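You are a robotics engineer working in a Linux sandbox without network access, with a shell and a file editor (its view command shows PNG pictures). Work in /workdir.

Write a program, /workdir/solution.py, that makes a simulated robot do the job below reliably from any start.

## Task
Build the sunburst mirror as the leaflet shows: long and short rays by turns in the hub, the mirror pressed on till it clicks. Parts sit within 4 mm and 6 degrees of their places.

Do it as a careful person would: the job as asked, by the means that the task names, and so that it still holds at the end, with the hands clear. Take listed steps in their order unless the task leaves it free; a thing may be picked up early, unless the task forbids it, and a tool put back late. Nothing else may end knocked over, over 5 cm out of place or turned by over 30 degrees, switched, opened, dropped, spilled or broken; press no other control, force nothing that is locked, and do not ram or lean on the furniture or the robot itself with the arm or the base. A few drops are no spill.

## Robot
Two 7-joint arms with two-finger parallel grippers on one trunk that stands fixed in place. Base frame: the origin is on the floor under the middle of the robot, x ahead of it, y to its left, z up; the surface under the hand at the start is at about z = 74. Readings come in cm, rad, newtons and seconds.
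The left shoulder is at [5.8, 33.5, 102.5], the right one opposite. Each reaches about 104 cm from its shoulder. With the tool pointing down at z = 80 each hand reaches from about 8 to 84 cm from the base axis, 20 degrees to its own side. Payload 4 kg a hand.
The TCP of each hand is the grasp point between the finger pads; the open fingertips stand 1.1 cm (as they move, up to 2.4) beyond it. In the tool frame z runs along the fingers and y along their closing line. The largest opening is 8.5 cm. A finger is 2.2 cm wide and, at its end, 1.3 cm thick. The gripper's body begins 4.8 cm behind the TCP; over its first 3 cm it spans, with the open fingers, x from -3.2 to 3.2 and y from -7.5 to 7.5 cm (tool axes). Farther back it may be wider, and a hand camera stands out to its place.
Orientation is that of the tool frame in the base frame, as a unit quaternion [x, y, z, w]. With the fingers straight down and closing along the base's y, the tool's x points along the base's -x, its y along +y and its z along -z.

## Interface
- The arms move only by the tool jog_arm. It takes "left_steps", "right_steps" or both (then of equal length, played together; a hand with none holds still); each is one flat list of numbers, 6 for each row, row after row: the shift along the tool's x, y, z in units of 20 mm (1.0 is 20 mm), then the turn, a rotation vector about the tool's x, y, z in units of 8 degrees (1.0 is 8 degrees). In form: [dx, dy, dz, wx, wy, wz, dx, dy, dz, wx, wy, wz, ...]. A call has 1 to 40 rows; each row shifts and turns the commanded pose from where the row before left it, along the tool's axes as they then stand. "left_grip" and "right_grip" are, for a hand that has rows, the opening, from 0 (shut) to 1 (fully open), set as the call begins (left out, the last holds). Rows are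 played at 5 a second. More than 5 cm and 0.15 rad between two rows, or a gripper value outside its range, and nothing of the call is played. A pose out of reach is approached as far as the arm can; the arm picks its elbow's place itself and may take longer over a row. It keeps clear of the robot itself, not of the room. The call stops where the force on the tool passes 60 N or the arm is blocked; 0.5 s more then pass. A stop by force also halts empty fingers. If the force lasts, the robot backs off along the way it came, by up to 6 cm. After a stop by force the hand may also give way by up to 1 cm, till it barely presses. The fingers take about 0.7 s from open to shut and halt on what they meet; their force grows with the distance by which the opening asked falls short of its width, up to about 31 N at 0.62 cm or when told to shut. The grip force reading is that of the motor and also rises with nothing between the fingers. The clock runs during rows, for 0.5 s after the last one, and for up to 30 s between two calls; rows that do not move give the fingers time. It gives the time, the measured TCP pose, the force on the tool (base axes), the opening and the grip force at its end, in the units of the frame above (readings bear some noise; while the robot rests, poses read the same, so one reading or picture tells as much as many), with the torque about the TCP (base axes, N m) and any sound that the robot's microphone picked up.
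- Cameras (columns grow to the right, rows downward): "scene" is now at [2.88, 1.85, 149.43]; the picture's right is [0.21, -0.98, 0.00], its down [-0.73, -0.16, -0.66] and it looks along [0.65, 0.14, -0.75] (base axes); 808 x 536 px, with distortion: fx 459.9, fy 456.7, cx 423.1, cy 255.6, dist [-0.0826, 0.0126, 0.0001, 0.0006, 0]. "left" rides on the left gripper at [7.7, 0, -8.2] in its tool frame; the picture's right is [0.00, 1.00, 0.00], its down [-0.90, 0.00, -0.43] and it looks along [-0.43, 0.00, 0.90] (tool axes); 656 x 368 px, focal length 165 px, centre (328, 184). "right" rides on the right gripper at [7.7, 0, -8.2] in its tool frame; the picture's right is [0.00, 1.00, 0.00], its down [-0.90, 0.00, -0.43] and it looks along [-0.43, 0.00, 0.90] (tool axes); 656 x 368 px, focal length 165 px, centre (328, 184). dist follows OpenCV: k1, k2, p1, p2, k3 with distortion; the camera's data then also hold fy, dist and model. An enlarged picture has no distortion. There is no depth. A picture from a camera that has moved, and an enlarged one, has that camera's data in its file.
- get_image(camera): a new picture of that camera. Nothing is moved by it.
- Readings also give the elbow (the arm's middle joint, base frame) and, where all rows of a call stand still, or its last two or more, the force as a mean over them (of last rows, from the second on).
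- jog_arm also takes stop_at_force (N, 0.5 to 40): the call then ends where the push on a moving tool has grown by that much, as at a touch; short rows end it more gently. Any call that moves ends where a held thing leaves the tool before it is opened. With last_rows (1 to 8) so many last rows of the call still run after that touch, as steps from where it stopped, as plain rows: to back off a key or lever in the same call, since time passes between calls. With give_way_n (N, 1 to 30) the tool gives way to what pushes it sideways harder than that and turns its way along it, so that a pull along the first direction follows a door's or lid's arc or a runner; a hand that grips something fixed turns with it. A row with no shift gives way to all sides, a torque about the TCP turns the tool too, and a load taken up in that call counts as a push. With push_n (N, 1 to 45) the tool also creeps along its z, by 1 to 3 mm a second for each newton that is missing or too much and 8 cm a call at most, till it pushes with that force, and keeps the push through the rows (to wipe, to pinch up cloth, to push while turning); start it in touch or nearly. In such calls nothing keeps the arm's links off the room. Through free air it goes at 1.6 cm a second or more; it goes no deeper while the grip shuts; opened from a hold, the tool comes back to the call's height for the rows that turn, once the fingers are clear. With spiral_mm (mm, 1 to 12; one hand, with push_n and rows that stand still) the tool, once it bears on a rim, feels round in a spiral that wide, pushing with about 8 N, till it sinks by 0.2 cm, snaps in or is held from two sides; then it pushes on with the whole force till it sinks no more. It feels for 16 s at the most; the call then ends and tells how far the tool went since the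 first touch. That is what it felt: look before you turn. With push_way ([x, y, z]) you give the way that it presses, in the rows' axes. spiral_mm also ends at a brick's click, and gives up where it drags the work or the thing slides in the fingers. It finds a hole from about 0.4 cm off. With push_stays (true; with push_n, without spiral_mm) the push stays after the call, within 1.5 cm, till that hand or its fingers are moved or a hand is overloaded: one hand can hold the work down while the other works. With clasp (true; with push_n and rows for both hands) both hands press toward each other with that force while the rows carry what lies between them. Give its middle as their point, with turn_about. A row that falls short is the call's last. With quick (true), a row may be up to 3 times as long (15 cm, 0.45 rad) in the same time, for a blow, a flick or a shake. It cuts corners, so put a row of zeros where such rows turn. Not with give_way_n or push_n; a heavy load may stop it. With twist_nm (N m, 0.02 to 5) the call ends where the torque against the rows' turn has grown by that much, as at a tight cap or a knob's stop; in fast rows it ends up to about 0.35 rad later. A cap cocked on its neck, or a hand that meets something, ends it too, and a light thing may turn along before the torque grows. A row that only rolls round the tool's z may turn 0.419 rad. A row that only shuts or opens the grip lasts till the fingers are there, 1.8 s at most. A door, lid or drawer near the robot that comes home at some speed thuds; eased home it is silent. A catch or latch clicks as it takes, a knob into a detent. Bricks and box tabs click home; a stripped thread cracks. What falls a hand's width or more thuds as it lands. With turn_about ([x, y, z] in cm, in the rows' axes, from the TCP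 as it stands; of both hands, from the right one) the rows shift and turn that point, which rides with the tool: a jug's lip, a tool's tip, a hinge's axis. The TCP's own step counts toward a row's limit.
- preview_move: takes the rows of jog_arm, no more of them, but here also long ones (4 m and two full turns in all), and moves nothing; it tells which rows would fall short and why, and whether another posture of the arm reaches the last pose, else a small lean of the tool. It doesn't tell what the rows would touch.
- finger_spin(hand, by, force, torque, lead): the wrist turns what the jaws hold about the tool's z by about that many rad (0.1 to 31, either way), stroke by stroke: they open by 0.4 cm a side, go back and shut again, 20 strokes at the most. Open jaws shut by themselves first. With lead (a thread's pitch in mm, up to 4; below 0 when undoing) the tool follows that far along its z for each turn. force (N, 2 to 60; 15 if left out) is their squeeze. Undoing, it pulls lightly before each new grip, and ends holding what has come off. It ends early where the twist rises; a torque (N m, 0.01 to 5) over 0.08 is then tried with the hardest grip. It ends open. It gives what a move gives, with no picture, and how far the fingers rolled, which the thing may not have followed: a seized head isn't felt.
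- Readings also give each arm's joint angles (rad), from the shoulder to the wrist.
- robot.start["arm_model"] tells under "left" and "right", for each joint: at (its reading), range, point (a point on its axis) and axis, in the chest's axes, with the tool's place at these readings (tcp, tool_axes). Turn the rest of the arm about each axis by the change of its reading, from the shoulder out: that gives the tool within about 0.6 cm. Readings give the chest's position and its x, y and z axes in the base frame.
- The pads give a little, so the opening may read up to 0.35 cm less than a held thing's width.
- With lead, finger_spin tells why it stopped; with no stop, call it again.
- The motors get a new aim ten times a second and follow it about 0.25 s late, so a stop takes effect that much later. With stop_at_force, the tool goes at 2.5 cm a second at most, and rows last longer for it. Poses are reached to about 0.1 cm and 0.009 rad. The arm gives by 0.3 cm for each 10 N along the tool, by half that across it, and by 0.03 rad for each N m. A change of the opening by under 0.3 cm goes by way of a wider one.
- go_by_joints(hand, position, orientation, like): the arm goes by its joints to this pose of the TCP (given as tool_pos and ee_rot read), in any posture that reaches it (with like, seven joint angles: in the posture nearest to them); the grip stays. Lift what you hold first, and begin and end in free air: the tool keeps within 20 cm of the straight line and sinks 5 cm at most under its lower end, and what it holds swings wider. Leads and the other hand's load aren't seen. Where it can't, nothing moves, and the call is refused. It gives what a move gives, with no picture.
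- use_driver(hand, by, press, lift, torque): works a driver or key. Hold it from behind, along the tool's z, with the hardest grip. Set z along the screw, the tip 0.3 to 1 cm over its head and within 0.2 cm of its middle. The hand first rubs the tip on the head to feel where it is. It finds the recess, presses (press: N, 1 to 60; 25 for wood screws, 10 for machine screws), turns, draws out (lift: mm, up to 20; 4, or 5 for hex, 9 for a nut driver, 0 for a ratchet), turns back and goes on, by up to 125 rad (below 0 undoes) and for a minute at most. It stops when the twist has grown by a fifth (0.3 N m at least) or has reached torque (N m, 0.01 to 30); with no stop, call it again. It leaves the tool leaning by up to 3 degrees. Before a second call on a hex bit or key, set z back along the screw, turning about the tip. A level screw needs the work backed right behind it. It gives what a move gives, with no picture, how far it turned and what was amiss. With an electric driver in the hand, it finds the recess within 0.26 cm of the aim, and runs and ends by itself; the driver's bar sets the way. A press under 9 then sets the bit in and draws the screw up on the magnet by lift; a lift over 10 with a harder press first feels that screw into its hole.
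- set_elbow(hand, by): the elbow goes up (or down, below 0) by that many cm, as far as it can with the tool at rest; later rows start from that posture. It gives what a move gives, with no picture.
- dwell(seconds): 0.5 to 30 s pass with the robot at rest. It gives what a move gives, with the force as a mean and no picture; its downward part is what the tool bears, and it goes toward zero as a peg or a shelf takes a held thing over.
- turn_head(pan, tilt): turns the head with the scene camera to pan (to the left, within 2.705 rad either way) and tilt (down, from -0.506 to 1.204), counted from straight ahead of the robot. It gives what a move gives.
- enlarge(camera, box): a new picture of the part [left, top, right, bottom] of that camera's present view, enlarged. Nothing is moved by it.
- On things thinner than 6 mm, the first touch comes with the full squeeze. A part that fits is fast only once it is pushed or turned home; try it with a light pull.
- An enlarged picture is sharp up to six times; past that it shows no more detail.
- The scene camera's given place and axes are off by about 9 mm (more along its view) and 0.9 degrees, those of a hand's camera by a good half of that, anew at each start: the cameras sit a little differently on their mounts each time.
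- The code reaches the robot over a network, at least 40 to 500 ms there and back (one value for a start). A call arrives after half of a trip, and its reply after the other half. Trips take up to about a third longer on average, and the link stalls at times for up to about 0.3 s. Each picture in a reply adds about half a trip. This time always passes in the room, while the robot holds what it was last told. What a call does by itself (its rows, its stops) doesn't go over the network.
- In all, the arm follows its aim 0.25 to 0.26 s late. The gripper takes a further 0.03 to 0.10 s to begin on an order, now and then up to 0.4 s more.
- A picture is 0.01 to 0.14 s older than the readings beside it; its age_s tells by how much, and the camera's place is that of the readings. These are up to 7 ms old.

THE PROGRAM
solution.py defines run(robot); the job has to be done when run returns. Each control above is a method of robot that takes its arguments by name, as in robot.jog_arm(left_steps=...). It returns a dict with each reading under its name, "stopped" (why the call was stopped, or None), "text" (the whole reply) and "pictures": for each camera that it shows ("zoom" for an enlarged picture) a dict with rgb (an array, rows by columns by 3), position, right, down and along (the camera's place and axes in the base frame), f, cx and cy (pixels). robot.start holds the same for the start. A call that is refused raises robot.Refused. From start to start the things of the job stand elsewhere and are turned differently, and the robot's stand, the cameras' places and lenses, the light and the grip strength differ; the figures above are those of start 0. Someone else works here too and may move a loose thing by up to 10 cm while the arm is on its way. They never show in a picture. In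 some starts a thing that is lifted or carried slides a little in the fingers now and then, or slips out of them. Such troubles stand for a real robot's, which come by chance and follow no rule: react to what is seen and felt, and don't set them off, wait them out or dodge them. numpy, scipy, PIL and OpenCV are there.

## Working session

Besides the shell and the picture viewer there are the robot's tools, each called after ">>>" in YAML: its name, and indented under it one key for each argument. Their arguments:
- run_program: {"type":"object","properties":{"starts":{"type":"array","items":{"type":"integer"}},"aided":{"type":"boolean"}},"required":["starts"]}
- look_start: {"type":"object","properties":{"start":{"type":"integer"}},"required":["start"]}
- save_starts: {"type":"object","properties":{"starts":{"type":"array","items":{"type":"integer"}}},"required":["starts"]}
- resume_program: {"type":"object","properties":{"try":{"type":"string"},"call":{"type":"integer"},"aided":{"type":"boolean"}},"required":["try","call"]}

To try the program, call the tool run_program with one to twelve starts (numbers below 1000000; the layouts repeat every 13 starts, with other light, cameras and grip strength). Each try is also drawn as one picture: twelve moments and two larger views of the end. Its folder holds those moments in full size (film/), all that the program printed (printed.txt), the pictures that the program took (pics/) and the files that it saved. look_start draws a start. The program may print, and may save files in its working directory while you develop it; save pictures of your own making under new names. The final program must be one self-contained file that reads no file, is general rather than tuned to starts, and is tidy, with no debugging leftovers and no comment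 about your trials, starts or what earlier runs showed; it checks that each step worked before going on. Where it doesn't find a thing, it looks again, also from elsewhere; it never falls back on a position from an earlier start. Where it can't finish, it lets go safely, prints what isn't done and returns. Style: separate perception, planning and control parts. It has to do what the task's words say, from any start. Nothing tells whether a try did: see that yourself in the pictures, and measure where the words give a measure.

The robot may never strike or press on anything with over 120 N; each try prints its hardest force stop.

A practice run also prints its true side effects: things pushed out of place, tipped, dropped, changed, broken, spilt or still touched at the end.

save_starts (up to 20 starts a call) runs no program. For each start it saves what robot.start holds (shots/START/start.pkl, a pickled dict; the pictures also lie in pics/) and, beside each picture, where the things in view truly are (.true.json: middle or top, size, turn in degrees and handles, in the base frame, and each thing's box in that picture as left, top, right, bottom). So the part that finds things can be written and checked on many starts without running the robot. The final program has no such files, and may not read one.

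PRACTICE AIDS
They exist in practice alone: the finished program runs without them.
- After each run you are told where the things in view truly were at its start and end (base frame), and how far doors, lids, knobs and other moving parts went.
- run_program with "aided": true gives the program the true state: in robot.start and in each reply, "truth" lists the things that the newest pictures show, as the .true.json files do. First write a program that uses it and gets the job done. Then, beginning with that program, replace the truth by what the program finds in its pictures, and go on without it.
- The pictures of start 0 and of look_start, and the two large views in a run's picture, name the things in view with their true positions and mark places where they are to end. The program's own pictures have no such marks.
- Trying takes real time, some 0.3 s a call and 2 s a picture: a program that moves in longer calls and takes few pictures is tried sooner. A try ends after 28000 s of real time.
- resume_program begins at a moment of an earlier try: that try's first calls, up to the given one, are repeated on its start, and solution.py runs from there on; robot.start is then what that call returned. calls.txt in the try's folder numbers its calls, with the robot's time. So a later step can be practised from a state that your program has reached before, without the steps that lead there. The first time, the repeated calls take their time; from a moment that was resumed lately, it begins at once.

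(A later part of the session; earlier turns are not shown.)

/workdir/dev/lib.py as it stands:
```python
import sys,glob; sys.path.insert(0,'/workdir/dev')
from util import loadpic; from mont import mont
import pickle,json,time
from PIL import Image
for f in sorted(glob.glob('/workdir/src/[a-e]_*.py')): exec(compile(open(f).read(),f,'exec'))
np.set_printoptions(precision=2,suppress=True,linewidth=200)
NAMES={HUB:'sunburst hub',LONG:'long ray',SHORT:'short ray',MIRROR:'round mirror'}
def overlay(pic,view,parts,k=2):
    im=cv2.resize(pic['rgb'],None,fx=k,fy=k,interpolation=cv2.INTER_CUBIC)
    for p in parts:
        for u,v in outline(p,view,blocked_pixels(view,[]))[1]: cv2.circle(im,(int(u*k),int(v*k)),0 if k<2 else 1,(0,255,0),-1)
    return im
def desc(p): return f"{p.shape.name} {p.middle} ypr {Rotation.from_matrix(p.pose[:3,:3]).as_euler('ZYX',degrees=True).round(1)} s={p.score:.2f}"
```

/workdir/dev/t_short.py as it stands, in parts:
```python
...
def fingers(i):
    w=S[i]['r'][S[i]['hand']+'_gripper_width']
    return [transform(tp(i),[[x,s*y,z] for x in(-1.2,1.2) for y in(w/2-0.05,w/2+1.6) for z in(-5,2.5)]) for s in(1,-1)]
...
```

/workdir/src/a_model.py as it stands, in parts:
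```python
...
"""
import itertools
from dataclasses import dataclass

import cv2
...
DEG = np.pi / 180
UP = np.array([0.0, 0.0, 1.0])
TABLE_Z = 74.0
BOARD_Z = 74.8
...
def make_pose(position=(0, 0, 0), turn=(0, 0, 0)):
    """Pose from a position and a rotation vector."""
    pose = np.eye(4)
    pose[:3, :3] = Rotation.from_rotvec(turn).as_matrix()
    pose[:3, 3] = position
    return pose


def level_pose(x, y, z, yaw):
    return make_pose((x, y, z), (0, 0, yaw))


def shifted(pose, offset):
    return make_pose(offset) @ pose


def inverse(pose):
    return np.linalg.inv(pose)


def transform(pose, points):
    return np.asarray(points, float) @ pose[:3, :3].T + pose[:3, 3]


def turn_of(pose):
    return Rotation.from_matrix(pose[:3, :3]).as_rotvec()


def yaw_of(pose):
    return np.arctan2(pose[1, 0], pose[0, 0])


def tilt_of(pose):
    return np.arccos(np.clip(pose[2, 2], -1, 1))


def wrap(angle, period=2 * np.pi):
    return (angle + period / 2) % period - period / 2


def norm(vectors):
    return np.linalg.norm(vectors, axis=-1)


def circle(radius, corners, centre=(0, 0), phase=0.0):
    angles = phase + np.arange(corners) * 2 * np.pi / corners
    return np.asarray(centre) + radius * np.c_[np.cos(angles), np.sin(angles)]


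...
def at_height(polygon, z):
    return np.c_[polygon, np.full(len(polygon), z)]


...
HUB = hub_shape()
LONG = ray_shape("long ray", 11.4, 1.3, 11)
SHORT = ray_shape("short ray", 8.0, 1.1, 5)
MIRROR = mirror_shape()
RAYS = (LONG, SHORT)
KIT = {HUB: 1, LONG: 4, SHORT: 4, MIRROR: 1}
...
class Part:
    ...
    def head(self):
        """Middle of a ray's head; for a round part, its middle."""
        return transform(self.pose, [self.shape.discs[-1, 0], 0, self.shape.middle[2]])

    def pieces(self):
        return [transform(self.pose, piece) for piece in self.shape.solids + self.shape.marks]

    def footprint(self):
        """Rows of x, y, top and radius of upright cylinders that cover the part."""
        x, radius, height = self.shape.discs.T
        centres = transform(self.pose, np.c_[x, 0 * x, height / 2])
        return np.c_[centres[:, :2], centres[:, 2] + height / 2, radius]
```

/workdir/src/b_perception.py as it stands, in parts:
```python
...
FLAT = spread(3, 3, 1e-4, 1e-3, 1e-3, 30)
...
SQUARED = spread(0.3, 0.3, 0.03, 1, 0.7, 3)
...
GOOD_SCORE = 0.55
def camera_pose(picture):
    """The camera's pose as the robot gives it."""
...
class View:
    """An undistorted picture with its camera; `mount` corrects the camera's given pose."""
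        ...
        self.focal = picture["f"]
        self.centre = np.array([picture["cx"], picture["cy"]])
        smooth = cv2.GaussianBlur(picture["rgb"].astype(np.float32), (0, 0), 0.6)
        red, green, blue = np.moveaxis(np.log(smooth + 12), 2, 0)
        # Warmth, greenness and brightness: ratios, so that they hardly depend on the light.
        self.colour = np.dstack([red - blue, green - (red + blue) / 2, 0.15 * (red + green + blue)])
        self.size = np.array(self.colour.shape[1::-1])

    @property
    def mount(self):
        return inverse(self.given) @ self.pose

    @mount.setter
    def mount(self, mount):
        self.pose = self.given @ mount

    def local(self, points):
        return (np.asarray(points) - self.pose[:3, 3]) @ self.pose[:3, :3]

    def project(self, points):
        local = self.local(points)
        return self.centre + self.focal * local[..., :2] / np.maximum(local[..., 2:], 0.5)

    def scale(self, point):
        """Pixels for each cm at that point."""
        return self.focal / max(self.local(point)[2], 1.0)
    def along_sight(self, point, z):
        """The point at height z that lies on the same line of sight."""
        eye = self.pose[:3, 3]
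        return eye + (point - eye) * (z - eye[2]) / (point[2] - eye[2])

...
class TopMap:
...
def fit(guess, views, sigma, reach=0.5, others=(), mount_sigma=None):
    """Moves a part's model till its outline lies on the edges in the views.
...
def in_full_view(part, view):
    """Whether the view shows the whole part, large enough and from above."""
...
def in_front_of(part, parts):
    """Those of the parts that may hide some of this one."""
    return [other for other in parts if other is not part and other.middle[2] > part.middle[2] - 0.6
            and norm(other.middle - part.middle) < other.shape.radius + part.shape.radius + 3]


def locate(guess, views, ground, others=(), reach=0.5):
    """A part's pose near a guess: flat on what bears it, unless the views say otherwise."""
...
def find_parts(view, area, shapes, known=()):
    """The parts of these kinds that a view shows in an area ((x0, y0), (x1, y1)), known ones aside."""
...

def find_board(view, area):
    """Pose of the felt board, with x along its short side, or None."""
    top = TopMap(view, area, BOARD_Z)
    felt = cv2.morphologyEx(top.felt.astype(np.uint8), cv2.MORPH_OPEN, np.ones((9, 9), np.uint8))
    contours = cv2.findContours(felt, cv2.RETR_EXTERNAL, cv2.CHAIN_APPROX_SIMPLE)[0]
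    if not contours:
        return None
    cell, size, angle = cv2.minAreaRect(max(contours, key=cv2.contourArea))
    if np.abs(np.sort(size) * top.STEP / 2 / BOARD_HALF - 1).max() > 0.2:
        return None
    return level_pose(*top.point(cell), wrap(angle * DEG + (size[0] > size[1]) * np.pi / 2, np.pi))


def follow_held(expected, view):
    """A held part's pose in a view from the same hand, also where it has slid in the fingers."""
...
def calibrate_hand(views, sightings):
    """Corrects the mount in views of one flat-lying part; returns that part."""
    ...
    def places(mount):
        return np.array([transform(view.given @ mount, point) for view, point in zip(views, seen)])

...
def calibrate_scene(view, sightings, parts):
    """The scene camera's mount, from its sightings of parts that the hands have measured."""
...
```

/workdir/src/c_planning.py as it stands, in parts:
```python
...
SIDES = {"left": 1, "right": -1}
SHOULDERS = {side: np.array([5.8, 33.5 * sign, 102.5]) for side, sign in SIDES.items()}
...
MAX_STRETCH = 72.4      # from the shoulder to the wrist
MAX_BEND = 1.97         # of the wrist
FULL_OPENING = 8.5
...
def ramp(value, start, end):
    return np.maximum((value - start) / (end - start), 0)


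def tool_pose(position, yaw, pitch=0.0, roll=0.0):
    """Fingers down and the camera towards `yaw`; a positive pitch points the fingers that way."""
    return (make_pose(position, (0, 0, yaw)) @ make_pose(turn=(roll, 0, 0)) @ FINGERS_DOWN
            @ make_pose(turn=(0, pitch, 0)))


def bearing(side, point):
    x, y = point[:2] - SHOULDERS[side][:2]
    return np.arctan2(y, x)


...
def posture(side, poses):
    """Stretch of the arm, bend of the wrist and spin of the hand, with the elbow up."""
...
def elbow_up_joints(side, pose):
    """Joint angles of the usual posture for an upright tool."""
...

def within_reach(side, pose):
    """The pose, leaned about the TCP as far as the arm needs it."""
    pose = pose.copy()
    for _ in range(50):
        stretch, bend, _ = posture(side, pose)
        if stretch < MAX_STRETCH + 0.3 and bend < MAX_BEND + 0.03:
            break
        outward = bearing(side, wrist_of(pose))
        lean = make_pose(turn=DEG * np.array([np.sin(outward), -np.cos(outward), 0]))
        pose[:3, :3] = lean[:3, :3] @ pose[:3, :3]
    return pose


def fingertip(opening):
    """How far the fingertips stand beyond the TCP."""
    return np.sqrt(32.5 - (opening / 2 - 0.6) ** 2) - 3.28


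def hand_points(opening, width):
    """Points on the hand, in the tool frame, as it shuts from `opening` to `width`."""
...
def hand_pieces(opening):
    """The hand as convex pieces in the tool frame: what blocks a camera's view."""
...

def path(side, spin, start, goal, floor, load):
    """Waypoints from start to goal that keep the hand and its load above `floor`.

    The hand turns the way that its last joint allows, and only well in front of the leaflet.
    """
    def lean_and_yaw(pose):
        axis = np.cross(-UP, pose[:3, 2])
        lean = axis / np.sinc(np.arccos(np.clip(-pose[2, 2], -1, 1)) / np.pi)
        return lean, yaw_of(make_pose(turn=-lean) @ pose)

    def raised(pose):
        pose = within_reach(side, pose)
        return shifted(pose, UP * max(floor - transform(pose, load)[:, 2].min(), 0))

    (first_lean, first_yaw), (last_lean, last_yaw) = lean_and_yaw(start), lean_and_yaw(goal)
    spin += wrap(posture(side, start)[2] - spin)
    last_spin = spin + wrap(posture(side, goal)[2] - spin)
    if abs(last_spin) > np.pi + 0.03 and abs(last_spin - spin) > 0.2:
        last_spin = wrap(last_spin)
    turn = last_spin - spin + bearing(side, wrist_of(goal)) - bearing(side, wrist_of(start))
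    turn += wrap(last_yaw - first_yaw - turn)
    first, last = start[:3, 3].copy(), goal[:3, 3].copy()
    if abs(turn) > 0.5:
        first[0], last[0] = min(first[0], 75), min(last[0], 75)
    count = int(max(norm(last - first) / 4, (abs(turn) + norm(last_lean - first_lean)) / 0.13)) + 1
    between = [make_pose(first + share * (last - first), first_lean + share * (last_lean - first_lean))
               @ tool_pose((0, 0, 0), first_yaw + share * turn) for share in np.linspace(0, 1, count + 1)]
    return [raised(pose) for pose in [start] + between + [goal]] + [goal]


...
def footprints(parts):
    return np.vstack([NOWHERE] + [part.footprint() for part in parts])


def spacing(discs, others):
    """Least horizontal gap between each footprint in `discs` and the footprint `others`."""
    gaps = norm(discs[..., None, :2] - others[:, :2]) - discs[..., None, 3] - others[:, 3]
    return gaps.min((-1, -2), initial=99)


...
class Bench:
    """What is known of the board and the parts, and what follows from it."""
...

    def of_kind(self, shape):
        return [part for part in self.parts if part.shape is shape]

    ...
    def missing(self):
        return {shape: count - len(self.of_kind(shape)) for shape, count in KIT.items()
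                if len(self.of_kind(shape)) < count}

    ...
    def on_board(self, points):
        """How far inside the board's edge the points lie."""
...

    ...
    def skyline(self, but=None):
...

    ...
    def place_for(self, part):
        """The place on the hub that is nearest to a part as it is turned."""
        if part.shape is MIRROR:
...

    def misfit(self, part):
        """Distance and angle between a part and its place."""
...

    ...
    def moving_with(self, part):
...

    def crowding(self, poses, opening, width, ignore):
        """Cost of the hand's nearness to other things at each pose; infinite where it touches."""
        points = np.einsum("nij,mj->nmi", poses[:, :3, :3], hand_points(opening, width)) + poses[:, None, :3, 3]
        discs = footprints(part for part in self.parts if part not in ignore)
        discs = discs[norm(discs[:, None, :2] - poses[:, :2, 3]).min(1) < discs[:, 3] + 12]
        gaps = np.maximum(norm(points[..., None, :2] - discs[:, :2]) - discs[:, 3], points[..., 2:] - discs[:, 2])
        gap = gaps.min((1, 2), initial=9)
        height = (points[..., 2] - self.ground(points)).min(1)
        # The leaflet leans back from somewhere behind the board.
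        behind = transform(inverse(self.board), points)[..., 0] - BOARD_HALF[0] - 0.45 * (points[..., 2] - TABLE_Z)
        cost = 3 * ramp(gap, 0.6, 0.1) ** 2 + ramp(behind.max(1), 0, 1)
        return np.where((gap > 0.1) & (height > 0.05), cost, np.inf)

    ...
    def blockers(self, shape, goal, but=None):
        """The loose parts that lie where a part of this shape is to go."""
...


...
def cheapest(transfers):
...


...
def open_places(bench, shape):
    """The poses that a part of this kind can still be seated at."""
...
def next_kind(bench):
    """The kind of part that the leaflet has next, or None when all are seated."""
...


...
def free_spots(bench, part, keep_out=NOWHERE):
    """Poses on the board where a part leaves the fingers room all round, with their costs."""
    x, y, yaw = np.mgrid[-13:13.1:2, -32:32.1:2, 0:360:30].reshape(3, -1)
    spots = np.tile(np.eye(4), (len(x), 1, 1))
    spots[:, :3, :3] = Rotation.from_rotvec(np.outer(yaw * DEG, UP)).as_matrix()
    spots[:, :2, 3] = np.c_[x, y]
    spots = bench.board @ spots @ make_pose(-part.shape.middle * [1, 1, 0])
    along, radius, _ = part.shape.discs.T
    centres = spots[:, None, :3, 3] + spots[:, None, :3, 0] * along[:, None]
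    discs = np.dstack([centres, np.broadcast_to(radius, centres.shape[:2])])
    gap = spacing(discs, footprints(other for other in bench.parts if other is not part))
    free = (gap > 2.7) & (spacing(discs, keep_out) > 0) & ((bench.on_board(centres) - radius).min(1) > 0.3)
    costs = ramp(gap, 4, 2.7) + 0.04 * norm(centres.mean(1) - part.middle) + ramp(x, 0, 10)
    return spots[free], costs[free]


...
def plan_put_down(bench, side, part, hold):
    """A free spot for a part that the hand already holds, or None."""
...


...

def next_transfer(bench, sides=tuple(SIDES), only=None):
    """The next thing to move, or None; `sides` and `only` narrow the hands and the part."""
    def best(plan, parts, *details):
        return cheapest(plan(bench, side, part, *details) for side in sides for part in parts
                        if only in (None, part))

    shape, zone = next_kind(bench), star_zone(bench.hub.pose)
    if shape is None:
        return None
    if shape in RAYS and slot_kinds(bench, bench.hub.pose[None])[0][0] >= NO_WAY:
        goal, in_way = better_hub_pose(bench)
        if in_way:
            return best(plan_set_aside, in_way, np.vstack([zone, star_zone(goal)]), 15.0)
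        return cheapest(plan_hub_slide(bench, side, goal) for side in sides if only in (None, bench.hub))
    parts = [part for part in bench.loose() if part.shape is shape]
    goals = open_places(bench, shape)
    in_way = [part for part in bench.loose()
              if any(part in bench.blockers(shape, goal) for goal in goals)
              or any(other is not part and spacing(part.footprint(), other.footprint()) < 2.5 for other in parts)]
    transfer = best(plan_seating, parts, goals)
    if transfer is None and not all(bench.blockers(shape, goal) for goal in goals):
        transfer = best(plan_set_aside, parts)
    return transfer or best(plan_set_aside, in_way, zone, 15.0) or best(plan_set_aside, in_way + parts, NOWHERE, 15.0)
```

```bash
cd /workdir && python3 - <<'EOF'
p='src/b_perception.py'; s=open(p).read()
s=s.replace('''def find_board(view, area):''','''def review(parts, views, area, ground, held=None, slack=0.0):
    """Brings a list of parts up to date: a pose is kept while the views agree within `slack`."""
    for part in list(parts):
        showing = [view for view in views if in_full_view(part, view)]
        if part is held or not showing:
            continue
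        again = locate(part, showing, ground, in_front_of(part, parts))
        part.score = again.score
        if again.score < GOOD_SCORE:
            parts.remove(part)
        elif max(norm(again.middle - part.middle), norm(again.head - part.head)) > slack:
            part.pose = again.pose
    for view in views:
        shapes = [shape for shape in KIT if shape in RAYS or all(part.shape is not shape for part in parts)]
        for part in find_parts(view, area, shapes, parts):
            if part.shape in RAYS or all(other.shape is not part.shape for other in parts):
                parts.append(locate(part, [view], ground, in_front_of(part, parts), 0.25))


def find_board(view, area):''')
open(p,'w').write(s)

p='src/c_planning.py'; s=open(p).read()
s=s.replace('''def within_reach(side, pose):
    """The pose, leaned about the TCP as far as the arm needs it."""
    pose = pose.copy()
    for _ in range(50):
        stretch, bend, _ = posture(side, pose)
        if stretch < MAX_STRETCH + 0.3 and bend < MAX_BEND + 0.03:
            break
''','''def reachable(side, pose):
    """Whether the arm gets there, using up the margin that plans leave."""
    stretch, bend, _ = posture(side, pose)
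    return stretch < MAX_STRETCH + 0.45 and bend < MAX_BEND + 0.04


def within_reach(side, pose):
    """The pose, leaned about the TCP as far as the arm needs it."""
    pose = pose.copy()
    for _ in range(50):
        if reachable(side, pose):
            break
''')
s=s.replace('''def fingertip(opening):''','''def park_pose(side):
    """Out of the scene camera's view of the table and out of the other arm's way."""
    position = np.array([33, 55 * SIDES[side], 92])
    return tool_pose(position, bearing(side, position))


def overview_pose(side, point):
    """High over a point, so that the hand's camera sees all round it past the fingers."""
    return within_reach(side, tool_pose(point, bearing(side, point), 12 * DEG) @ make_pose((-10, 0, -19)))


def calibration_poses(side, point):
    return [within_reach(side, tool_pose(point, bearing(side, point) + spin * DEG, pitch * DEG)
                         @ make_pose((-4, 0, -8)))
            for spin, pitch in ((-100, 15), (0, -10), (100, 15))]


def fingertip(opening):''')
s=s.replace('''        return shifted(pose, UP * max(floor - transform(pose, load)[:, 2].min(), 0))

    (first_lean''','''        return above(pose, points, floor)

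    (first_lean''')
s=s.replace('''def path(side, spin, start, goal, floor, load):
    """Waypoints from start to goal that keep the hand and its load above `floor`.
''','''def above(pose, points, floor):
    """The pose, raised till the points that ride with it are all above `floor`."""
    return shifted(pose, UP * max(floor - transform(pose, points)[:, 2].min(), 0))


def path(side, spin, start, goal, floor, points):
    """Waypoints from start to goal that keep these points of the hand and its load above `floor`.
''')
s=s.replace('''    def raised(pose):
        pose = within_reach(side, pose)
        return above(pose, points, floor)

''','')
s=s.replace('''    return [raised(pose) for pose in [start] + between + [goal]] + [goal]''','''    return [within_reach(side, above(within_reach(side, pose), points, floor))
            for pose in [start] + between + [goal]] + [goal]''')
s=s.replace('''    def of_kind(self, shape):''','''    @property
    def area(self):
        """The stretch of table that the parts are looked for on."""
        return self.board[:2, 3] - [21.5, 46], self.board[:2, 3] + [33, 46]

    def nearest(self, shape, point, within):
        parts = [part for part in self.of_kind(shape) if norm(part.middle - point) < within]
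        return min(parts, key=lambda part: norm(part.middle - point), default=None)

    def of_kind(self, shape):''')
s=s.replace('''    transfer = best(plan_seating, parts, goals)
    if transfer is None and not all(bench.blockers(shape, goal) for goal in goals):
        transfer = best(plan_set_aside, parts)
''','''    transfer = best(plan_seating, parts, goals)
    if transfer is None or transfer.cost > 9:
        transfer = cheapest([transfer, best(plan_set_aside, parts)])
''')
s=s.replace('''    costs = ramp(gap, 4, 2.7) + 0.04''','''    costs = 3 + ramp(gap, 4, 2.7) + 0.04''')
s=s.replace('''def next_transfer(''','''def calibration_target(bench, side):
    """The hub if the hand can get round it, else the nearest ray that lies well on the board."""
    def effort(part):
        return norm((part.middle - SHOULDERS[side])[:2]) - 20 * (part.shape is HUB) + 4 * bench.misses.get((side, part.shape), 0)

    flat = [part for part in bench.parts if part.shape is not MIRROR and tilt_of(part.pose) < 3 * DEG
            and bench.on_board(part.footprint()[:, :3]).min() > 0.5 + 3 * (part.shape is HUB)]
    return min(flat, key=effort, default=None)


def next_transfer(''')
open(p,'w').write(s)
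EOF
cat > src/d_control.py <<'EOF'


# ======================================================================================
# Control
# ======================================================================================

ROW_SHIFT, ROW_TURN, MAX_ROWS = 2.0, 8 * DEG, 40
STILL = [0.0] * 6
CAMERA_IN_TOOL = make_pose((7.7, 0, -8.15), (0, -25.5 * DEG, 0)) @ level_pose(0, 0, 0, np.pi / 2)
SCATTER = 0.045         # of the tool about its commanded pose


class Setback(Exception):
    """A step did not go as planned; the bench has to be looked at again."""


class Camera:
    """Takes enlarged pictures and keeps the correction of its mount."""

    def __init__(self, robot, name):
        self.robot, self.name = robot, name
        self.mount = np.eye(4)
        picture = robot.start["pictures"][name]
        self.first_pose = camera_pose(picture)
        self.focal, self.centre = picture["f"], np.array([picture["cx"], picture["cy"]])
        self.size = np.array(picture["rgb"].shape[1::-1])

    def view_of(self, points, given):
        """A view of these points from the camera at its given pose."""
        local = transform(inverse(given @ self.mount), points)
        pixels = self.centre + self.focal * local[:, :2] / np.maximum(local[:, 2:], 1)
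        low = np.clip(pixels.min(0), 0, self.size - 40)
        high = np.clip(pixels.max(0), low + 40, self.size)
        reply = self.robot.enlarge(camera=self.name, box=[int(edge) for edge in (*low, *high)])
        return View(reply["pictures"]["zoom"], self.mount)


class Head:
    """The head with the scene camera."""

    def __init__(self, robot):
        self.robot = robot
        self.camera = Camera(robot, "scene")
        self.pose = self.camera.first_pose

    def face(self, point):
        x, y, z = point - self.pose[:3, 3]
        self.robot.turn_head(pan=float(np.arctan2(y, x)), tilt=float(min(np.arctan2(-z, np.hypot(x, y)), 1.2)))
        self.pose = camera_pose(self.robot.get_image(camera="scene")["pictures"]["scene"])

    def look(self, area):
        (x0, y0), (x1, y1) = area
        return self.camera.view_of([(x, y, BOARD_Z) for x in (x0, x1) for y in (y0, y1)], self.pose)


class Arm:
    """One arm with its hand and camera."""

    def __init__(self, robot, side):
        self.robot, self.side = robot, side
        self.camera = Camera(robot, side)
        self.reply = robot.start
        self.aim = self.measured        # estimate of the commanded pose
        self.doubt = 1.0                # variance of that estimate
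        self.load = None                # the part in the hand
        self.grasp = None               # the way it was taken
        self.hold = None                # the tool's pose in that part's frame
        self.clicked = False

    def reading(self, name):
        return self.reply[f"{self.side}_{name}"]

    @property
    def measured(self):
        return make_pose(self.reading("tool_pos"), Rotation.from_quat(self.reading("ee_rot")).as_rotvec())

    @property
    def opening(self):
        return self.reading("gripper_width")

    @property
    def points(self):
        """Points of the hand and its load, in the tool frame."""
        points = hand_points(self.opening, self.opening)
        if self.load:
            points = np.vstack([points, transform(inverse(self.hold), np.vstack(self.load.shape.solids))])
        return points

    def jog(self, rows, opening=None, **options):
        options[f"{self.side}_steps"] = [float(number) for row in rows for number in row]
        if opening is not None:
            options[f"{self.side}_grip"] = float(np.clip(opening / FULL_OPENING, 0, 1))
        self.reply = self.robot.jog_arm(**options)
        self.clicked |= any(line.startswith("heard") and ("snap" in line or "click" in line)
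                            for line in self.reply["text"].splitlines())

    def follow(self, waypoints, stride=4.0, **options):
        """Moves through the waypoints in straight lines; returns whether the last was reached."""
        rows = []
        for waypoint in waypoints:
            step = inverse(self.aim) @ waypoint
            shift, turn = step[:3, 3], turn_of(step)
            count = int(np.ceil(max(norm(shift) / stride, norm(turn) / 0.14) - 1e-4))
            for done in range(count):
                turned = Rotation.from_rotvec(-turn * done / count)
                rows.append([*turned.apply(shift) / count / ROW_SHIFT, *turn / count / ROW_TURN])
            self.aim = waypoint.copy()
        self.doubt += 0.01 ** 2 + (0.003 * norm(self.aim[:3, 3] - self.measured[:3, 3])) ** 2
        rows += [STILL, STILL]
        for first in range(0, len(rows), MAX_ROWS):
            self.jog(rows[first:first + MAX_ROWS], **options)
            if self.reply["stopped"]:
                break
        arrived = self.settle()
        if self.load and self.opening < self.grasp.width - 0.45:
            name, self.load = self.load.shape.name, None
            raise Setback(f"the {name} slipped out of the {self.side} hand")
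        return arrived and not self.reply["stopped"]

    def settle(self):
        """Takes over the measured pose as far as it departs from the aim; true if it hardly does."""
        drift = self.measured[:3, 3] - self.aim[:3, 3]
        twist = norm(turn_of(inverse(self.aim) @ self.measured))
        if twist > 0.025 or norm(drift[:2]) > 0.3:
            self.aim, self.doubt = self.measured, 1.0
        elif self.reply["stopped"] or abs(drift[2]) > 0.25:
            self.aim = shifted(self.aim, UP * drift)
        return norm(drift) < 0.45 and twist < 0.035

    def move(self, goal, **options):
        if not self.follow([goal], **options):
            raise Setback(f"the {self.side} arm was held up")

    def travel(self, goal, floor):
        """Goes to a pose over everything that is lower than `floor`."""
        for _ in range(3):
            spin = -SIDES[self.side] * self.reading("joint angles")[6]
            if self.follow(path(self.side, spin, self.aim, goal, floor, self.points)):
                return
            if norm(self.reading("force")) > 10:
                break
        raise Setback(f"the {self.side} arm did not get through")

    def lower(self, goal, force=4.0, stride=0.2):
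        """Feels its way down to a pose; returns how far above it the hand stopped."""
        self.follow([goal], stride, stop_at_force=force)
        return self.aim[2, 3] - goal[2, 3]

    def rise(self, height):
        self.follow([within_reach(self.side, shifted(self.aim, UP * height))], stride=0.7)

    def grip(self, opening):
        self.jog([STILL], opening)
        self.jog([STILL] * 2)

    def let_go(self):
        self.load = None
        self.grip(self.grasp.opening)
        self.rise(3)

    def park(self, floor):
        """Goes out of the way, and there into its usual posture."""
        goal = park_pose(self.side)
        joints = elbow_up_joints(self.side, goal)
        if self.aim[2, 3] < 100 and norm(self.aim[:3, 3] - goal[:3, 3]) > 3:
            self.travel(goal, floor)
        if np.abs(self.reading("joint angles") - joints).max() > 0.6:
            self.reply = self.robot.go_by_joints(
                hand=self.side, position=goal[:3, 3].tolist(), like=joints.tolist(),
                orientation=Rotation.from_matrix(goal[:3, :3]).as_quat().tolist())
            self.aim, self.doubt = self.measured, 1.0
        if norm(self.aim[:3, 3] - goal[:3, 3]) > 3:
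            self.travel(goal, floor)

    def look(self, points):
        """A view of these points from the hand's camera, which also tells where the tool is."""
        view = self.camera.view_of(points, self.aim @ CAMERA_IN_TOOL)
        view.tool = view.given @ inverse(CAMERA_IN_TOOL)
        view.hidden = [transform(view.tool, piece) for piece in hand_pieces(self.opening)]
        error = inverse(self.aim) @ view.tool
        gain = self.doubt / (self.doubt + SCATTER ** 2)
        self.aim = self.aim @ make_pose(gain * error[:3, 3], max(gain, 0.5) * turn_of(error))
        self.doubt *= 1 - gain
        return view
EOF
cat > src/e_job.py <<'EOF'


# ======================================================================================
# The job
# ======================================================================================

TABLE_MIDDLE = np.array([70.0, 8.0, TABLE_Z])
MAX_STEPS = 45
HOVER = 1.45            # over its place, where a part just clears the hub
NUDGES = [(0, 0), (0, 0), (0.08, 0), (-0.08, 0), (0, 0.08), (0, -0.08), (0.16, 0), (-0.16, 0)]


def around(point, radius):
    return at_height(circle(radius, 12, point[:2]), point[2])


def tiles(area, columns, rows=1, overlap=7.0):
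    """Overlapping pieces of an area, each large enough to hold any part that is near it."""
    low, high = np.asarray(area)
    size = (high - low) / [rows, columns]
    return [(np.maximum(low + size * cell - overlap, low), np.minimum(low + size * (cell + 1) + overlap, high))
            for cell in np.array(list(np.ndindex(rows, columns)))]


class Job:
    """Looks, moves one part, checks it and looks again, till the mirror is on."""

    def __init__(self, robot):
        self.robot = robot
        self.head = Head(robot)
        self.arms = {side: Arm(robot, side) for side in SIDES}
        self.bench = Bench(level_pose(*TABLE_MIDDLE[:2], BOARD_Z, 0))
        self.uncalibrated = list(SIDES)
        self.landmarks = []     # parts as the hands saw them, till the scene camera is set by them
        self.aligned = False
        self.clicked = False

    def build(self):
        for _ in range(MAX_STEPS):
            try:
                self.park()
                if not self.step():
                    return
            except (Setback, self.robot.Refused) as setback:
                print(f"Setback: {setback}.")
                self.recover()

    def step(self):
        """Does the next thing that is to be done; returns whether there was one."""
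        bench = self.bench
        if not self.aligned:
            self.get_bearings()
        self.survey()
        if bench.hub is None:
            return False
        transfer = next_transfer(bench)
        if transfer:
            self.perform(transfer)
            return True
        if next_kind(bench) is None and not self.clicked:
            self.press_mirror()
            return True
        return False

    # ----- Looking -----

    def review(self, views, held=None, slack=0.0, area=None):
        review(self.bench.parts, views, area or self.bench.area, self.bench.ground, held, slack)

    def find_board(self):
        for aside in (0, 30, -30):
            middle = TABLE_MIDDLE + [0, aside, 0]
            self.head.face(middle)
            area = (middle[:2] - [28, 60], middle[:2] + [28, 60])
            board = find_board(self.head.look(area), area)
            if board is not None:
                self.bench.board = board
                return
        raise Setback("the board is not in sight")

    def get_bearings(self):
        """Finds the board and sets all three cameras right."""
        bench = self.bench
        self.find_board()
        for side in list(self.uncalibrated):
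            bench.parts.clear()
            self.review([self.head.look(tile) for tile in tiles(bench.area, 2)])
            self.calibrate(self.arms[side])
            self.uncalibrated.remove(side)
            self.park()
        bench.parts.clear()
        views = [self.head.look(tile) for tile in tiles(bench.area, 2)]
        self.review(views)
        mount = calibrate_scene(views[0], bench.parts, self.landmarks)
        if mount is None:
            self.uncalibrated, self.landmarks = list(SIDES), []
            raise Setback("the cameras do not agree")
        self.head.camera.mount = mount
        self.find_board()
        bench.parts.clear()
        self.aligned = True

    def calibrate(self, arm):
        """Finds how a hand's camera sits, from views all round one part."""
        bench = self.bench
        target = calibration_target(bench, arm.side)
        if target is None:
            raise Setback("no part is in sight")
        shape, middle = target.shape, target.middle
        bench.misses[arm.side, shape] = bench.misses.get((arm.side, shape), 0) + 1

        def sight(pose, radius, within):
            arm.travel(pose, bench.skyline() + 3)
            view = arm.look(around(middle, radius))
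            parts = find_parts(view, (middle[:2] - 20, middle[:2] + 20), [shape])
            part = min(parts, key=lambda part: norm(part.middle - middle), default=None)
            if part is None or norm(part.middle - middle) > within:
                raise Setback(f"the {shape.name} is not where it was seen")
            return view, part

        arm.grip(FULL_OPENING)
        overview, target = sight(overview_pose(arm.side, middle), 19, 15)
        middle = overview.along_sight(target.middle, middle[2])
        views, sightings = zip(*[sight(pose, shape.radius + 3, 4) for pose in calibration_poses(arm.side, middle)])
        target = calibrate_hand(views, sightings)
        if target.score < 0.7:
            raise Setback(f"the views of the {shape.name} do not agree")
        overview.mount = arm.camera.mount = views[0].mount
        self.landmarks = [part for part in self.landmarks if norm(part.middle - target.middle) > 2] + [target]
        review(self.landmarks, [overview], (middle[:2] - 25, middle[:2] + 25), bench.ground, target, 0.5)

    def survey(self):
        """Checks all parts with the scene camera, and searches for those that are missing."""
        bench = self.bench
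        self.review([self.head.look(tile) for tile in tiles(bench.area, 2)], slack=0.5)
        if bench.missing:
            self.search()
        for shape, count in KIT.items():
            for surplus in sorted(bench.of_kind(shape), key=lambda part: -part.score)[count:]:
                bench.parts.remove(surplus)

    def search(self):
        """Looks closer and farther out with the scene camera, then with the hands from above."""
        bench = self.bench
        low, high = bench.area
        wide = (low - [0, 18], high + [8, 18])
        for tile in tiles(wide, 4, 2):
            if bench.missing:
                self.review([self.head.look(tile)], slack=0.5, area=wide)
        for side, sign in SIDES.items():
            arm = self.arms[side]
            for x, y in ((-9, 8), (-9, 28), (7, 28), (7, 8)):
                if bench.missing:
                    point = transform(bench.board, (x, sign * y, 0))
                    arm.travel(overview_pose(side, point), bench.skyline() + 3)
                    arm.grip(FULL_OPENING)
                    self.review([arm.look(around(point, 16))])
            arm.park(bench.skyline() + 3)

    def inspect(self, arm):
        """Measures the hub and all that is on it from above."""
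        bench = self.bench
        middle = bench.hub.middle
        arm.travel(overview_pose(arm.side, middle), bench.skyline() + 2)
        arm.grip(FULL_OPENING)
        self.review([arm.look(around(middle, 15))])

    def watch_load(self, arm, points):
        """A view of these points and of the load, whose place in the hand is checked in it."""
        part = arm.load
        part.pose = arm.aim @ inverse(arm.hold)
        view = arm.look(np.vstack([points] + part.pieces()))
        part.pose = view.tool @ inverse(arm.hold)
        seen = follow_held(part, view)
        if seen.score < 0.45:
            raise Setback(f"the {part.shape.name} has shifted in the fingers")
        part.pose, arm.hold = seen.pose, inverse(seen.pose) @ view.tool
        return view

    # ----- Handling -----

    def perform(self, transfer):
        bench, arm = self.bench, self.arms[transfer.side]
        transfer = self.approach(arm, transfer)
        if transfer is None:
            return
        try:
            self.take(arm, transfer)
            if transfer.part.shape is HUB:
                self.slide_hub(arm, transfer.goal)
            elif transfer.seat:
                self.seat(arm, transfer.goal)
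            else:
                self.lay_down(arm, transfer.goal)
        except Setback:
            bench.misses[arm.side, transfer.grasp] = bench.misses.get((arm.side, transfer.grasp), 0) + 1
            raise

    def over(self, arm, pose):
        """The tool pose, raised till the hand and its load clear all parts."""
        return within_reach(arm.side, above(pose, arm.points, self.bench.skyline(arm.load) + 0.7))

    def go_over(self, arm, pose):
        arm.travel(self.over(arm, pose), self.bench.skyline(arm.load) + 0.7)

    def approach(self, arm, transfer):
        """Measures a part from two places; returns the transfer as planned anew, if it still stands."""
        bench, part = self.bench, transfer.part
        aside = min((make_pose((-3, y, -8)) for y in (-3, 3)),
                    key=lambda shift: (part.pose @ transfer.grasp.approach @ shift)[0, 3])
        vantage = within_reach(arm.side, part.pose @ transfer.grasp.approach @ aside)
        arm.travel(self.over(arm, vantage), bench.skyline() + 2)
        arm.grip(FULL_OPENING)
        first = arm.look(around(part.middle, part.shape.radius + 6))
        self.review([first])
        part = bench.nearest(part.shape, part.middle, 3)
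        if part is None or bench.hub is None:
            raise Setback(f"the {transfer.part.shape.name} is not where it was seen")
        transfer = next_transfer(bench, [arm.side], part)
        if transfer is None:
            return None
        self.go_over(arm, shifted(part.pose @ transfer.grasp.approach, UP * 4.5))
        second = arm.look(around(part.middle, part.shape.radius + 1.5))
        seen = locate(part, [second, first], bench.ground, in_front_of(part, bench.parts), 0.4)
        if seen.score < GOOD_SCORE:
            bench.parts.remove(part)
            raise Setback(f"the {part.shape.name} has moved")
        part.pose = seen.pose
        return next_transfer(bench, [arm.side], part)

    def take(self, arm, transfer):
        part, grasp = transfer.part, transfer.grasp
        goal = part.pose @ grasp.approach
        arm.grasp = grasp
        arm.grip(grasp.opening)
        self.go_over(arm, goal)
        if arm.lower(goal) > 0.35:
            raise Setback(f"the fingers met something beside the {part.shape.name}")
        arm.grip(0)
        if abs(arm.opening - grasp.width) > 0.35:
            raise Setback(f"the fingers did not close on the {part.shape.name}")
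        view = arm.look(np.vstack(part.pieces() + [around(part.middle, 2.5)]))
        squared = Part(part.shape, goal @ inverse(grasp.hold))
        undisturbed = np.allclose(squared.pose, part.pose) and tilt_of(part.pose) < 0.5 * DEG
        seen = fit(squared, [view], FLAT if undisturbed else SQUARED, 0.3, in_front_of(part, self.bench.parts))
        part.pose, part.score = seen.pose, max(seen.score, 0.8)
        arm.load, arm.hold = part, inverse(seen.pose) @ view.tool

    def carry(self, arm, goal, points):
        """Brings the load over a goal and brings the bench up to date with what lies there."""
        self.go_over(arm, goal @ arm.hold)
        self.review([self.watch_load(arm, points)], held=arm.load)

    def seat(self, arm, goal):
        """Lowers the load into its place on the hub; a mirror is pressed till it clicks."""
        bench, part = self.bench, arm.load
        self.carry(arm, goal, np.vstack([around(bench.hub.middle, 7), around(transform(goal, part.shape.middle), 7)]))
        if bench.hub is None:
            raise Setback("the hub is not where it was seen")
        if part.shape in RAYS:
            goal = min(open_places(bench, part.shape), key=lambda place: abs(wrap(yaw_of(place) - yaw_of(goal))))
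        else:
            goal = bench.place_for(Part(part.shape, goal))
        if bench.blockers(part.shape, goal, but=part) or not reachable(arm.side, goal @ arm.hold):
            raise Setback(f"the place for the {part.shape.name} is no longer free or within reach")
        self.go_over(arm, goal @ arm.hold)
        for nudge in NUDGES:
            arm.move(goal @ make_pose((0, 0, HOVER)) @ arm.hold, stride=0.7)
            goal = self.measure_place(arm)
            arm.move(goal @ make_pose((*nudge, HOVER)) @ arm.hold)
            if arm.lower(goal @ make_pose((*nudge, -0.1)) @ arm.hold, 3.0, 0.1) < 0.5:
                break
            arm.rise(0.4)
        else:
            raise Setback(f"the {part.shape.name} does not go in")
        if part.shape is MIRROR:
            self.press(arm)
        part.pose = goal
        arm.let_go()
        self.inspect(arm)

    def measure_place(self, arm):
        """Measures the hub and the load in one picture; returns the place for the load."""
        bench, hub = self.bench, self.bench.hub
        view = self.watch_load(arm, around(hub.middle, 5.3))
        seen = fit(hub, [view], FLAT, 0.3, in_front_of(hub, bench.parts))
        if seen.score < GOOD_SCORE:
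            raise Setback("the hub has moved")
        bench.move(hub, seen.pose)
        return bench.place_for(arm.load)

    def press(self, arm):
        """Presses down, a little harder each time, till the mirror clicks."""
        for force in (10, 18, 28):
            if not arm.clicked:
                arm.lower(shifted(arm.aim, -1.3 * UP), force, 0.1)
        self.clicked = arm.clicked

    def press_mirror(self):
        """Presses a mirror that lies in its place without having clicked, with shut fingers."""
        bench = self.bench
        top = bench.of_kind(MIRROR)[0].middle + 0.8 * UP
        arm = self.arms[min(SIDES, key=lambda side: norm(top - SHOULDERS[side]))]
        goal = within_reach(arm.side, tool_pose(top, bearing(arm.side, top))) @ make_pose((0, 0, -fingertip(0)))
        arm.grip(0)
        self.go_over(arm, goal)
        arm.lower(shifted(goal, -0.5 * UP))
        self.press(arm)
        arm.rise(3)
        self.inspect(arm)

    def lay_down(self, arm, goal):
        """Lays the load on the board, after a look at whether the spot is free."""
        bench, part = self.bench, arm.load
        for _ in range(4):
            if goal is None:
                break
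            self.carry(arm, goal, around(transform(goal, part.shape.middle), part.shape.radius + 4))
            others = footprints(other for other in bench.parts if other is not part)
            if spacing(Part(part.shape, goal).footprint(), others) > 2 and reachable(arm.side, goal @ arm.hold):
                self.go_over(arm, goal @ arm.hold)
                if arm.lower(shifted(goal @ arm.hold, -0.15 * UP)) < 0.8:
                    part.pose = goal
                    return arm.let_go()
            goal = plan_put_down(bench, arm.side, part, arm.hold)
        raise Setback(f"there is no free spot for the {part.shape.name}")

    def slide_hub(self, arm, goal):
        """Slides the hub by its peg, with the rays that are in it."""
        bench, hub = self.bench, arm.load
        arm.move(shifted(goal @ arm.hold, 0.03 * UP), stride=0.5, stop_at_force=15)
        bench.move(hub, goal)
        arm.let_go()
        self.inspect(arm)

    def park(self):
        for arm in self.arms.values():
            arm.park(self.bench.skyline() + 2)

    def recover(self):
        """Empties the hands gently and takes them off the work."""
        bench = self.bench
        for arm in self.arms.values():
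            if norm(arm.aim[:3, 3] - park_pose(arm.side)[:3, 3]) < 3:
                continue
            part = arm.load
            if part and part.shape is not HUB and not arm.clicked:
                with suppress(Setback, self.robot.Refused):
                    self.lay_down(arm, plan_put_down(bench, arm.side, part, arm.hold))
            with suppress(Setback, self.robot.Refused):
                if arm.load:
                    arm.lower(shifted(arm.aim, (TABLE_Z - arm.aim[2, 3]) * UP))
                    arm.let_go()
                elif arm.grasp and arm.aim[2, 3] < bench.skyline() + 3:
                    arm.let_go()

    def report(self):
        bench = self.bench
        seated = bench.seated()
        undone = [f"{KIT[shape] - sum(part.shape is shape for part in seated)} x {shape.name} not in place"
                  for shape in (LONG, SHORT, MIRROR) if sum(part.shape is shape for part in seated) < KIT[shape]]
        undone += [f"{count} x {shape.name} not found" for shape, count in bench.missing.items()]
        if not self.clicked:
            undone.append("the mirror has not clicked")
        if undone:
            print("Not done: " + "; ".join(undone) + ".")
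        else:
            distance, angle = np.max([bench.misfit(part) for part in seated], 0)
            print(f"Done: the mirror has clicked and all parts sit within {10 * distance:.1f} mm "
                  f"and {angle / DEG:.1f} degrees of their places.")


def run(robot):
    job = Job(robot)
    job.build()
    with suppress(Setback, robot.Refused):
        job.park()
    job.report()
EOF
python3 - <<'EOF'
p='/workdir/src/a_model.py'; s=open(p).read()
s=s.replace("import itertools\n","import itertools\nfrom contextlib import suppress\n"); open(p,'w').write(s)
p='/workdir/src/c_planning.py'; s=open(p).read()
s=s.replace('''    def crowding(self''','''    def move(self, part, pose):
        """Notes a part's new pose; what is seated in the hub goes along with it."""
        change = pose @ inverse(part.pose)
        for moved in self.moving_with(part):
            moved.pose = change @ moved.pose

    def crowding(self''')
open(p,'w').write(s)
EOF
cat > dev/hooks.py <<'EOF'


# ---------------- development logger ----------------
import pickle as _pk, time as _tm, functools as _ft, traceback as _tb
np.set_printoptions(precision=2,suppress=True,linewidth=200)
_LOG=open('log.txt','w'); _T=[0.0]; _VIEWS=[]; _JOB=[None]
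def _log(*a): print(f'{_T[0]:6.1f}',*a,file=_LOG,flush=True)
def _d(p): return f"{p.shape.name[:5]} {p.middle} {Rotation.from_matrix(p.pose[:3,:3]).as_euler('ZYX',degrees=True).round(0)} {p.score:.2f}"
def _hook(owner,name,after=None,before=None):
    f=owner[name] if isinstance(owner,dict) else getattr(owner,name)
    @_ft.wraps(f)
    def g(*a,**k):
        if before: before(*a,**k)
        r=f(*a,**k)
        if after: after(r,*a,**k)
        return r
    owner.__setitem__(name,g) if isinstance(owner,dict) else setattr(owner,name,g)
def _jog(r,s,rows,opening=None,**o):
    _T[0]=s.reply['time_s']
    ex=[l[:110] for l in s.reply['text'].split('\n') if not l.startswith(('left','right','chest','head','time')) and 'changed by as much' not in l]
    if ex: _log('   !',s.side,ex,s.reading('force'))
_hook(Arm,'jog',_jog)
def _settle(s):
    d=s.measured[:3,3]-s.aim[:3,3]; t=norm(turn_of(inverse(s.aim)@s.measured))
    if (norm(d)>0.3 or t>0.025) and not s.reply['stopped']: _log('   drift',s.side,d,round(t,3),'at',s.aim[:3,3],np.array(posture(s.side,s.aim)),s.reading('joint angles'))
_hook(Arm,'settle',before=_settle)
_hook(Arm,'lower',lambda r,s,goal,*a,**k:_log(f'  lower {r:.2f}',a,'stop' if s.reply['stopped'] else ''))
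_vi=View.__init__
def _vinit(s,pic,mount):
    _vi(s,pic,mount); s.n=len(_VIEWS); _VIEWS.append(s); s.pic={k:v for k,v in pic.items()}
View.__init__=_vinit
def _trim(*a,**k):
    for v in _VIEWS[:-8]: v.colour=None if v.n>30 else v.colour
_hook(Job,'step',before=_trim)
def _tr(t): return None if t is None else f"{t.side} {_d(t.part)} -> {'seat' if t.seat else 'aside'} {transform(t.goal,t.part.shape.middle)} {yaw_of(t.goal)/DEG:.0f} cost {t.cost:.1f} grasp {t.grasp.approach[:3,3]} x{t.grasp.approach[:3,0]} roll {t.grasp.approach[2,1]:.2f}"
_hook(Job,'perform',before=lambda s,t:_log('PLAN v%d'%len(_VIEWS),_tr(t)))
_hook(Job,'approach',lambda r,s,a,t:_log(' then',_tr(r) if r is None or r.grasp is not t.grasp or r.seat!=t.seat else 'same '+_d(r.part)))
_hook(Job,'take',lambda r,s,a,t:_log('  took v%d'%(len(_VIEWS)-1),a.opening,_d(t.part),'off',(inverse(t.grasp.hold)@a.hold)[:3,3]))
def _fh(r,e,v):
    E=inverse(e.pose)@r.pose; big=norm(r.middle-e.middle)>0.1 or norm(turn_of(E))>2*DEG
    _log(f"  held v{v.n} {r.score:.2f}",('SLID ' if big else '')+f'{E[:3,3]} {turn_of(E)/DEG}')
_hook(globals(),'follow_held',_fh)
_hook(Job,'measure_place',lambda r,s,a:_log('  hover',(inverse(r)@a.load.pose)[:3,3],'hub',s.bench.hub.middle[:2],f'{yaw_of(s.bench.hub.pose)/DEG:.1f}'))
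_hook(Job,'inspect',lambda r,s,a:_log(' inspect v%d'%(len(_VIEWS)-1),s.bench.hub and [f"{p.shape.name[0]} {s.bench.misfit(p)[0]:.2f} {s.bench.misfit(p)[1]/DEG:.0f} {p.score:.2f}" for p in s.bench.parts if p.shape is not HUB and s.bench.misfit(p)[0]<2]))
_hook(globals(),'calibrate_hand',lambda r,vs,ss:_log('CAL',_d(r),vs[0].mount[:3,3],turn_of(vs[0].mount)/DEG))
_hook(globals(),'calibrate_scene',lambda r,v,s,p:_log('SCENE',len(s),len(p),r is not None and (r[:3,3],turn_of(r)/DEG)))
_rv=review
def review(parts,views,*a,**k):
    old={p:p.middle for p in parts}; _rv(parts,views,*a,**k)
    ch=[('-'+_d(p)) for p in old if p not in parts]+[('+'+_d(p)) for p in parts if p not in old]+[f'~{_d(p)} by {p.middle-old[p]}' for p in parts if p in old and norm(p.middle-old[p])>0.45]
    if ch and (old or _JOB[0].aligned): _log('  review',[v.n for v in views],'; '.join(ch))
_hook(Job,'search',before=lambda s:_log('SEARCH',{k.name:n for k,n in s.bench.missing.items()}))
_hook(Job,'recover',before=lambda s:_log('SETBACK',_tb.format_exc().strip().split('\n')[-1][-100:]))
_hook(Job,'__init__',lambda r,s,robot:_JOB.__setitem__(0,s))
_run=run
def run(robot):
    if 'scene' not in robot.start.get('pictures',{}) or 'left' not in robot.start['pictures']:
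        robot.start['pictures']={c:robot.get_image(camera=c)['pictures'][c] for c in ('left','right','scene')}
    t0=_tm.process_time()
    try: _run(robot)
    finally:
        _log('END cpu',round(_tm.process_time()-t0),'views',len(_VIEWS))
        _pk.dump([dict(pic={**v.pic,'rgb':cv2.imencode('.png',v.pic['rgb'])[1]},mount=v.mount,tool=v.tool,hidden=v.hidden) for v in _VIEWS],open('views.pkl','wb'))
EOF
cat > dev/build.sh <<'EOF'
#!/bin/sh
cd /workdir; cat src/[a-e]_*.py > solution.py; [ "$1" = final ] || cat dev/hooks.py >> solution.py
mkdir -p /tmp/chk && cp solution.py /tmp/chk/ && cd /tmp/chk && python3 -c "import solution" && wc -l solution.py
EOF
chmod +x dev/build.sh; dev/build.sh
cat > dev/t_survey2.py <<'EOF'
exec(open('/workdir/dev/lib.py').read())
for s in (0,1,2,4,5,6,7,8,9,10,11,12):
    S=pickle.load(open(f'runs/006_start{s}/shots.pkl','rb')); T=S[0]['truth']; t0=time.time()
    v=View(S[0]['pic'],np.eye(4)); b=find_board(v,((42,-52),(98,68)))
    B=Bench(b); review(B.parts,[View(x['pic'],np.eye(4)) for x in S[1:]],B.area,B.ground); t1=time.time()-t0
    review(B.parts,[View(x['pic'],np.eye(4)) for x in S[1:]],B.area,B.ground,slack=.5)
    print(s,b[:2,3],round(yaw_of(b)/DEG,1),len(B.parts),{k.name:n for k,n in B.missing.items()},np.array([p.score for p in B.parts]),round(t1,1),round(time.time()-t0-t1,1))
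EOF
python3 dev/t_survey2.py
```

```text
1738 solution.py
0 [71.17 14.12] 0.9 10 {} [0.93 0.83 0.78 0.61 0.84 0.9  0.89 0.89 0.91 0.84] 7.2 1.6
1 [69.57  9.13] 1.5 9 {'short ray': 1} [0.79 0.74 0.64 0.79 0.88 0.89 0.89 0.78 0.88] 8.0 1.3
2 [72.94  0.69] 0.7 10 {} [0.93 0.95 0.77 0.73 0.58 0.86 0.89 0.91 0.92 0.9 ] 6.0 1.3
4 [68.42  8.91] 0.7 10 {} [0.92 0.81 0.72 0.6  0.82 0.9  0.91 0.9  0.9  0.86] 5.4 1.0
5 [68.31 16.56] 0.0 10 {} [0.8  0.76 0.65 0.7  0.88 0.85 0.9  0.9  0.89 0.87] 5.7 1.0
6 [69.3   9.71] -0.8 10 {} [0.87 0.82 0.82 0.76 0.83 0.91 0.92 0.93 0.92 0.89] 4.7 1.4
7 [69.02 11.24] -4.3 10 {} [0.89 0.75 0.68 0.63 0.82 0.87 0.88 0.88 0.88 0.86] 5.2 1.0
8 [67.12 18.12] 0.0 10 {} [0.87 0.75 0.64 0.7  0.85 0.93 0.91 0.9  0.92 0.91] 4.7 1.5
9 [71.12  4.19] 0.0 10 {} [0.83 0.83 0.81 0.59 0.85 0.88 0.92 0.93 0.93 0.92] 6.8 1.4
10 [68.73  1.42] 0.4 10 {} [0.82 0.82 0.72 0.64 0.85 0.9  0.89 0.87 0.82 0.8 ] 5.6 1.0
11 [71.53 12.03] -0.8 10 {} [0.8  0.78 0.74 0.72 0.86 0.91 0.92 0.9  0.93 0.91] 6.8 1.2
12 [71.62  0.  ] 0.0 10 {} [0.85 0.84 0.83 0.81 0.79 0.85 0.85 0.91 0.93 0.91] 6.5 1.1
```

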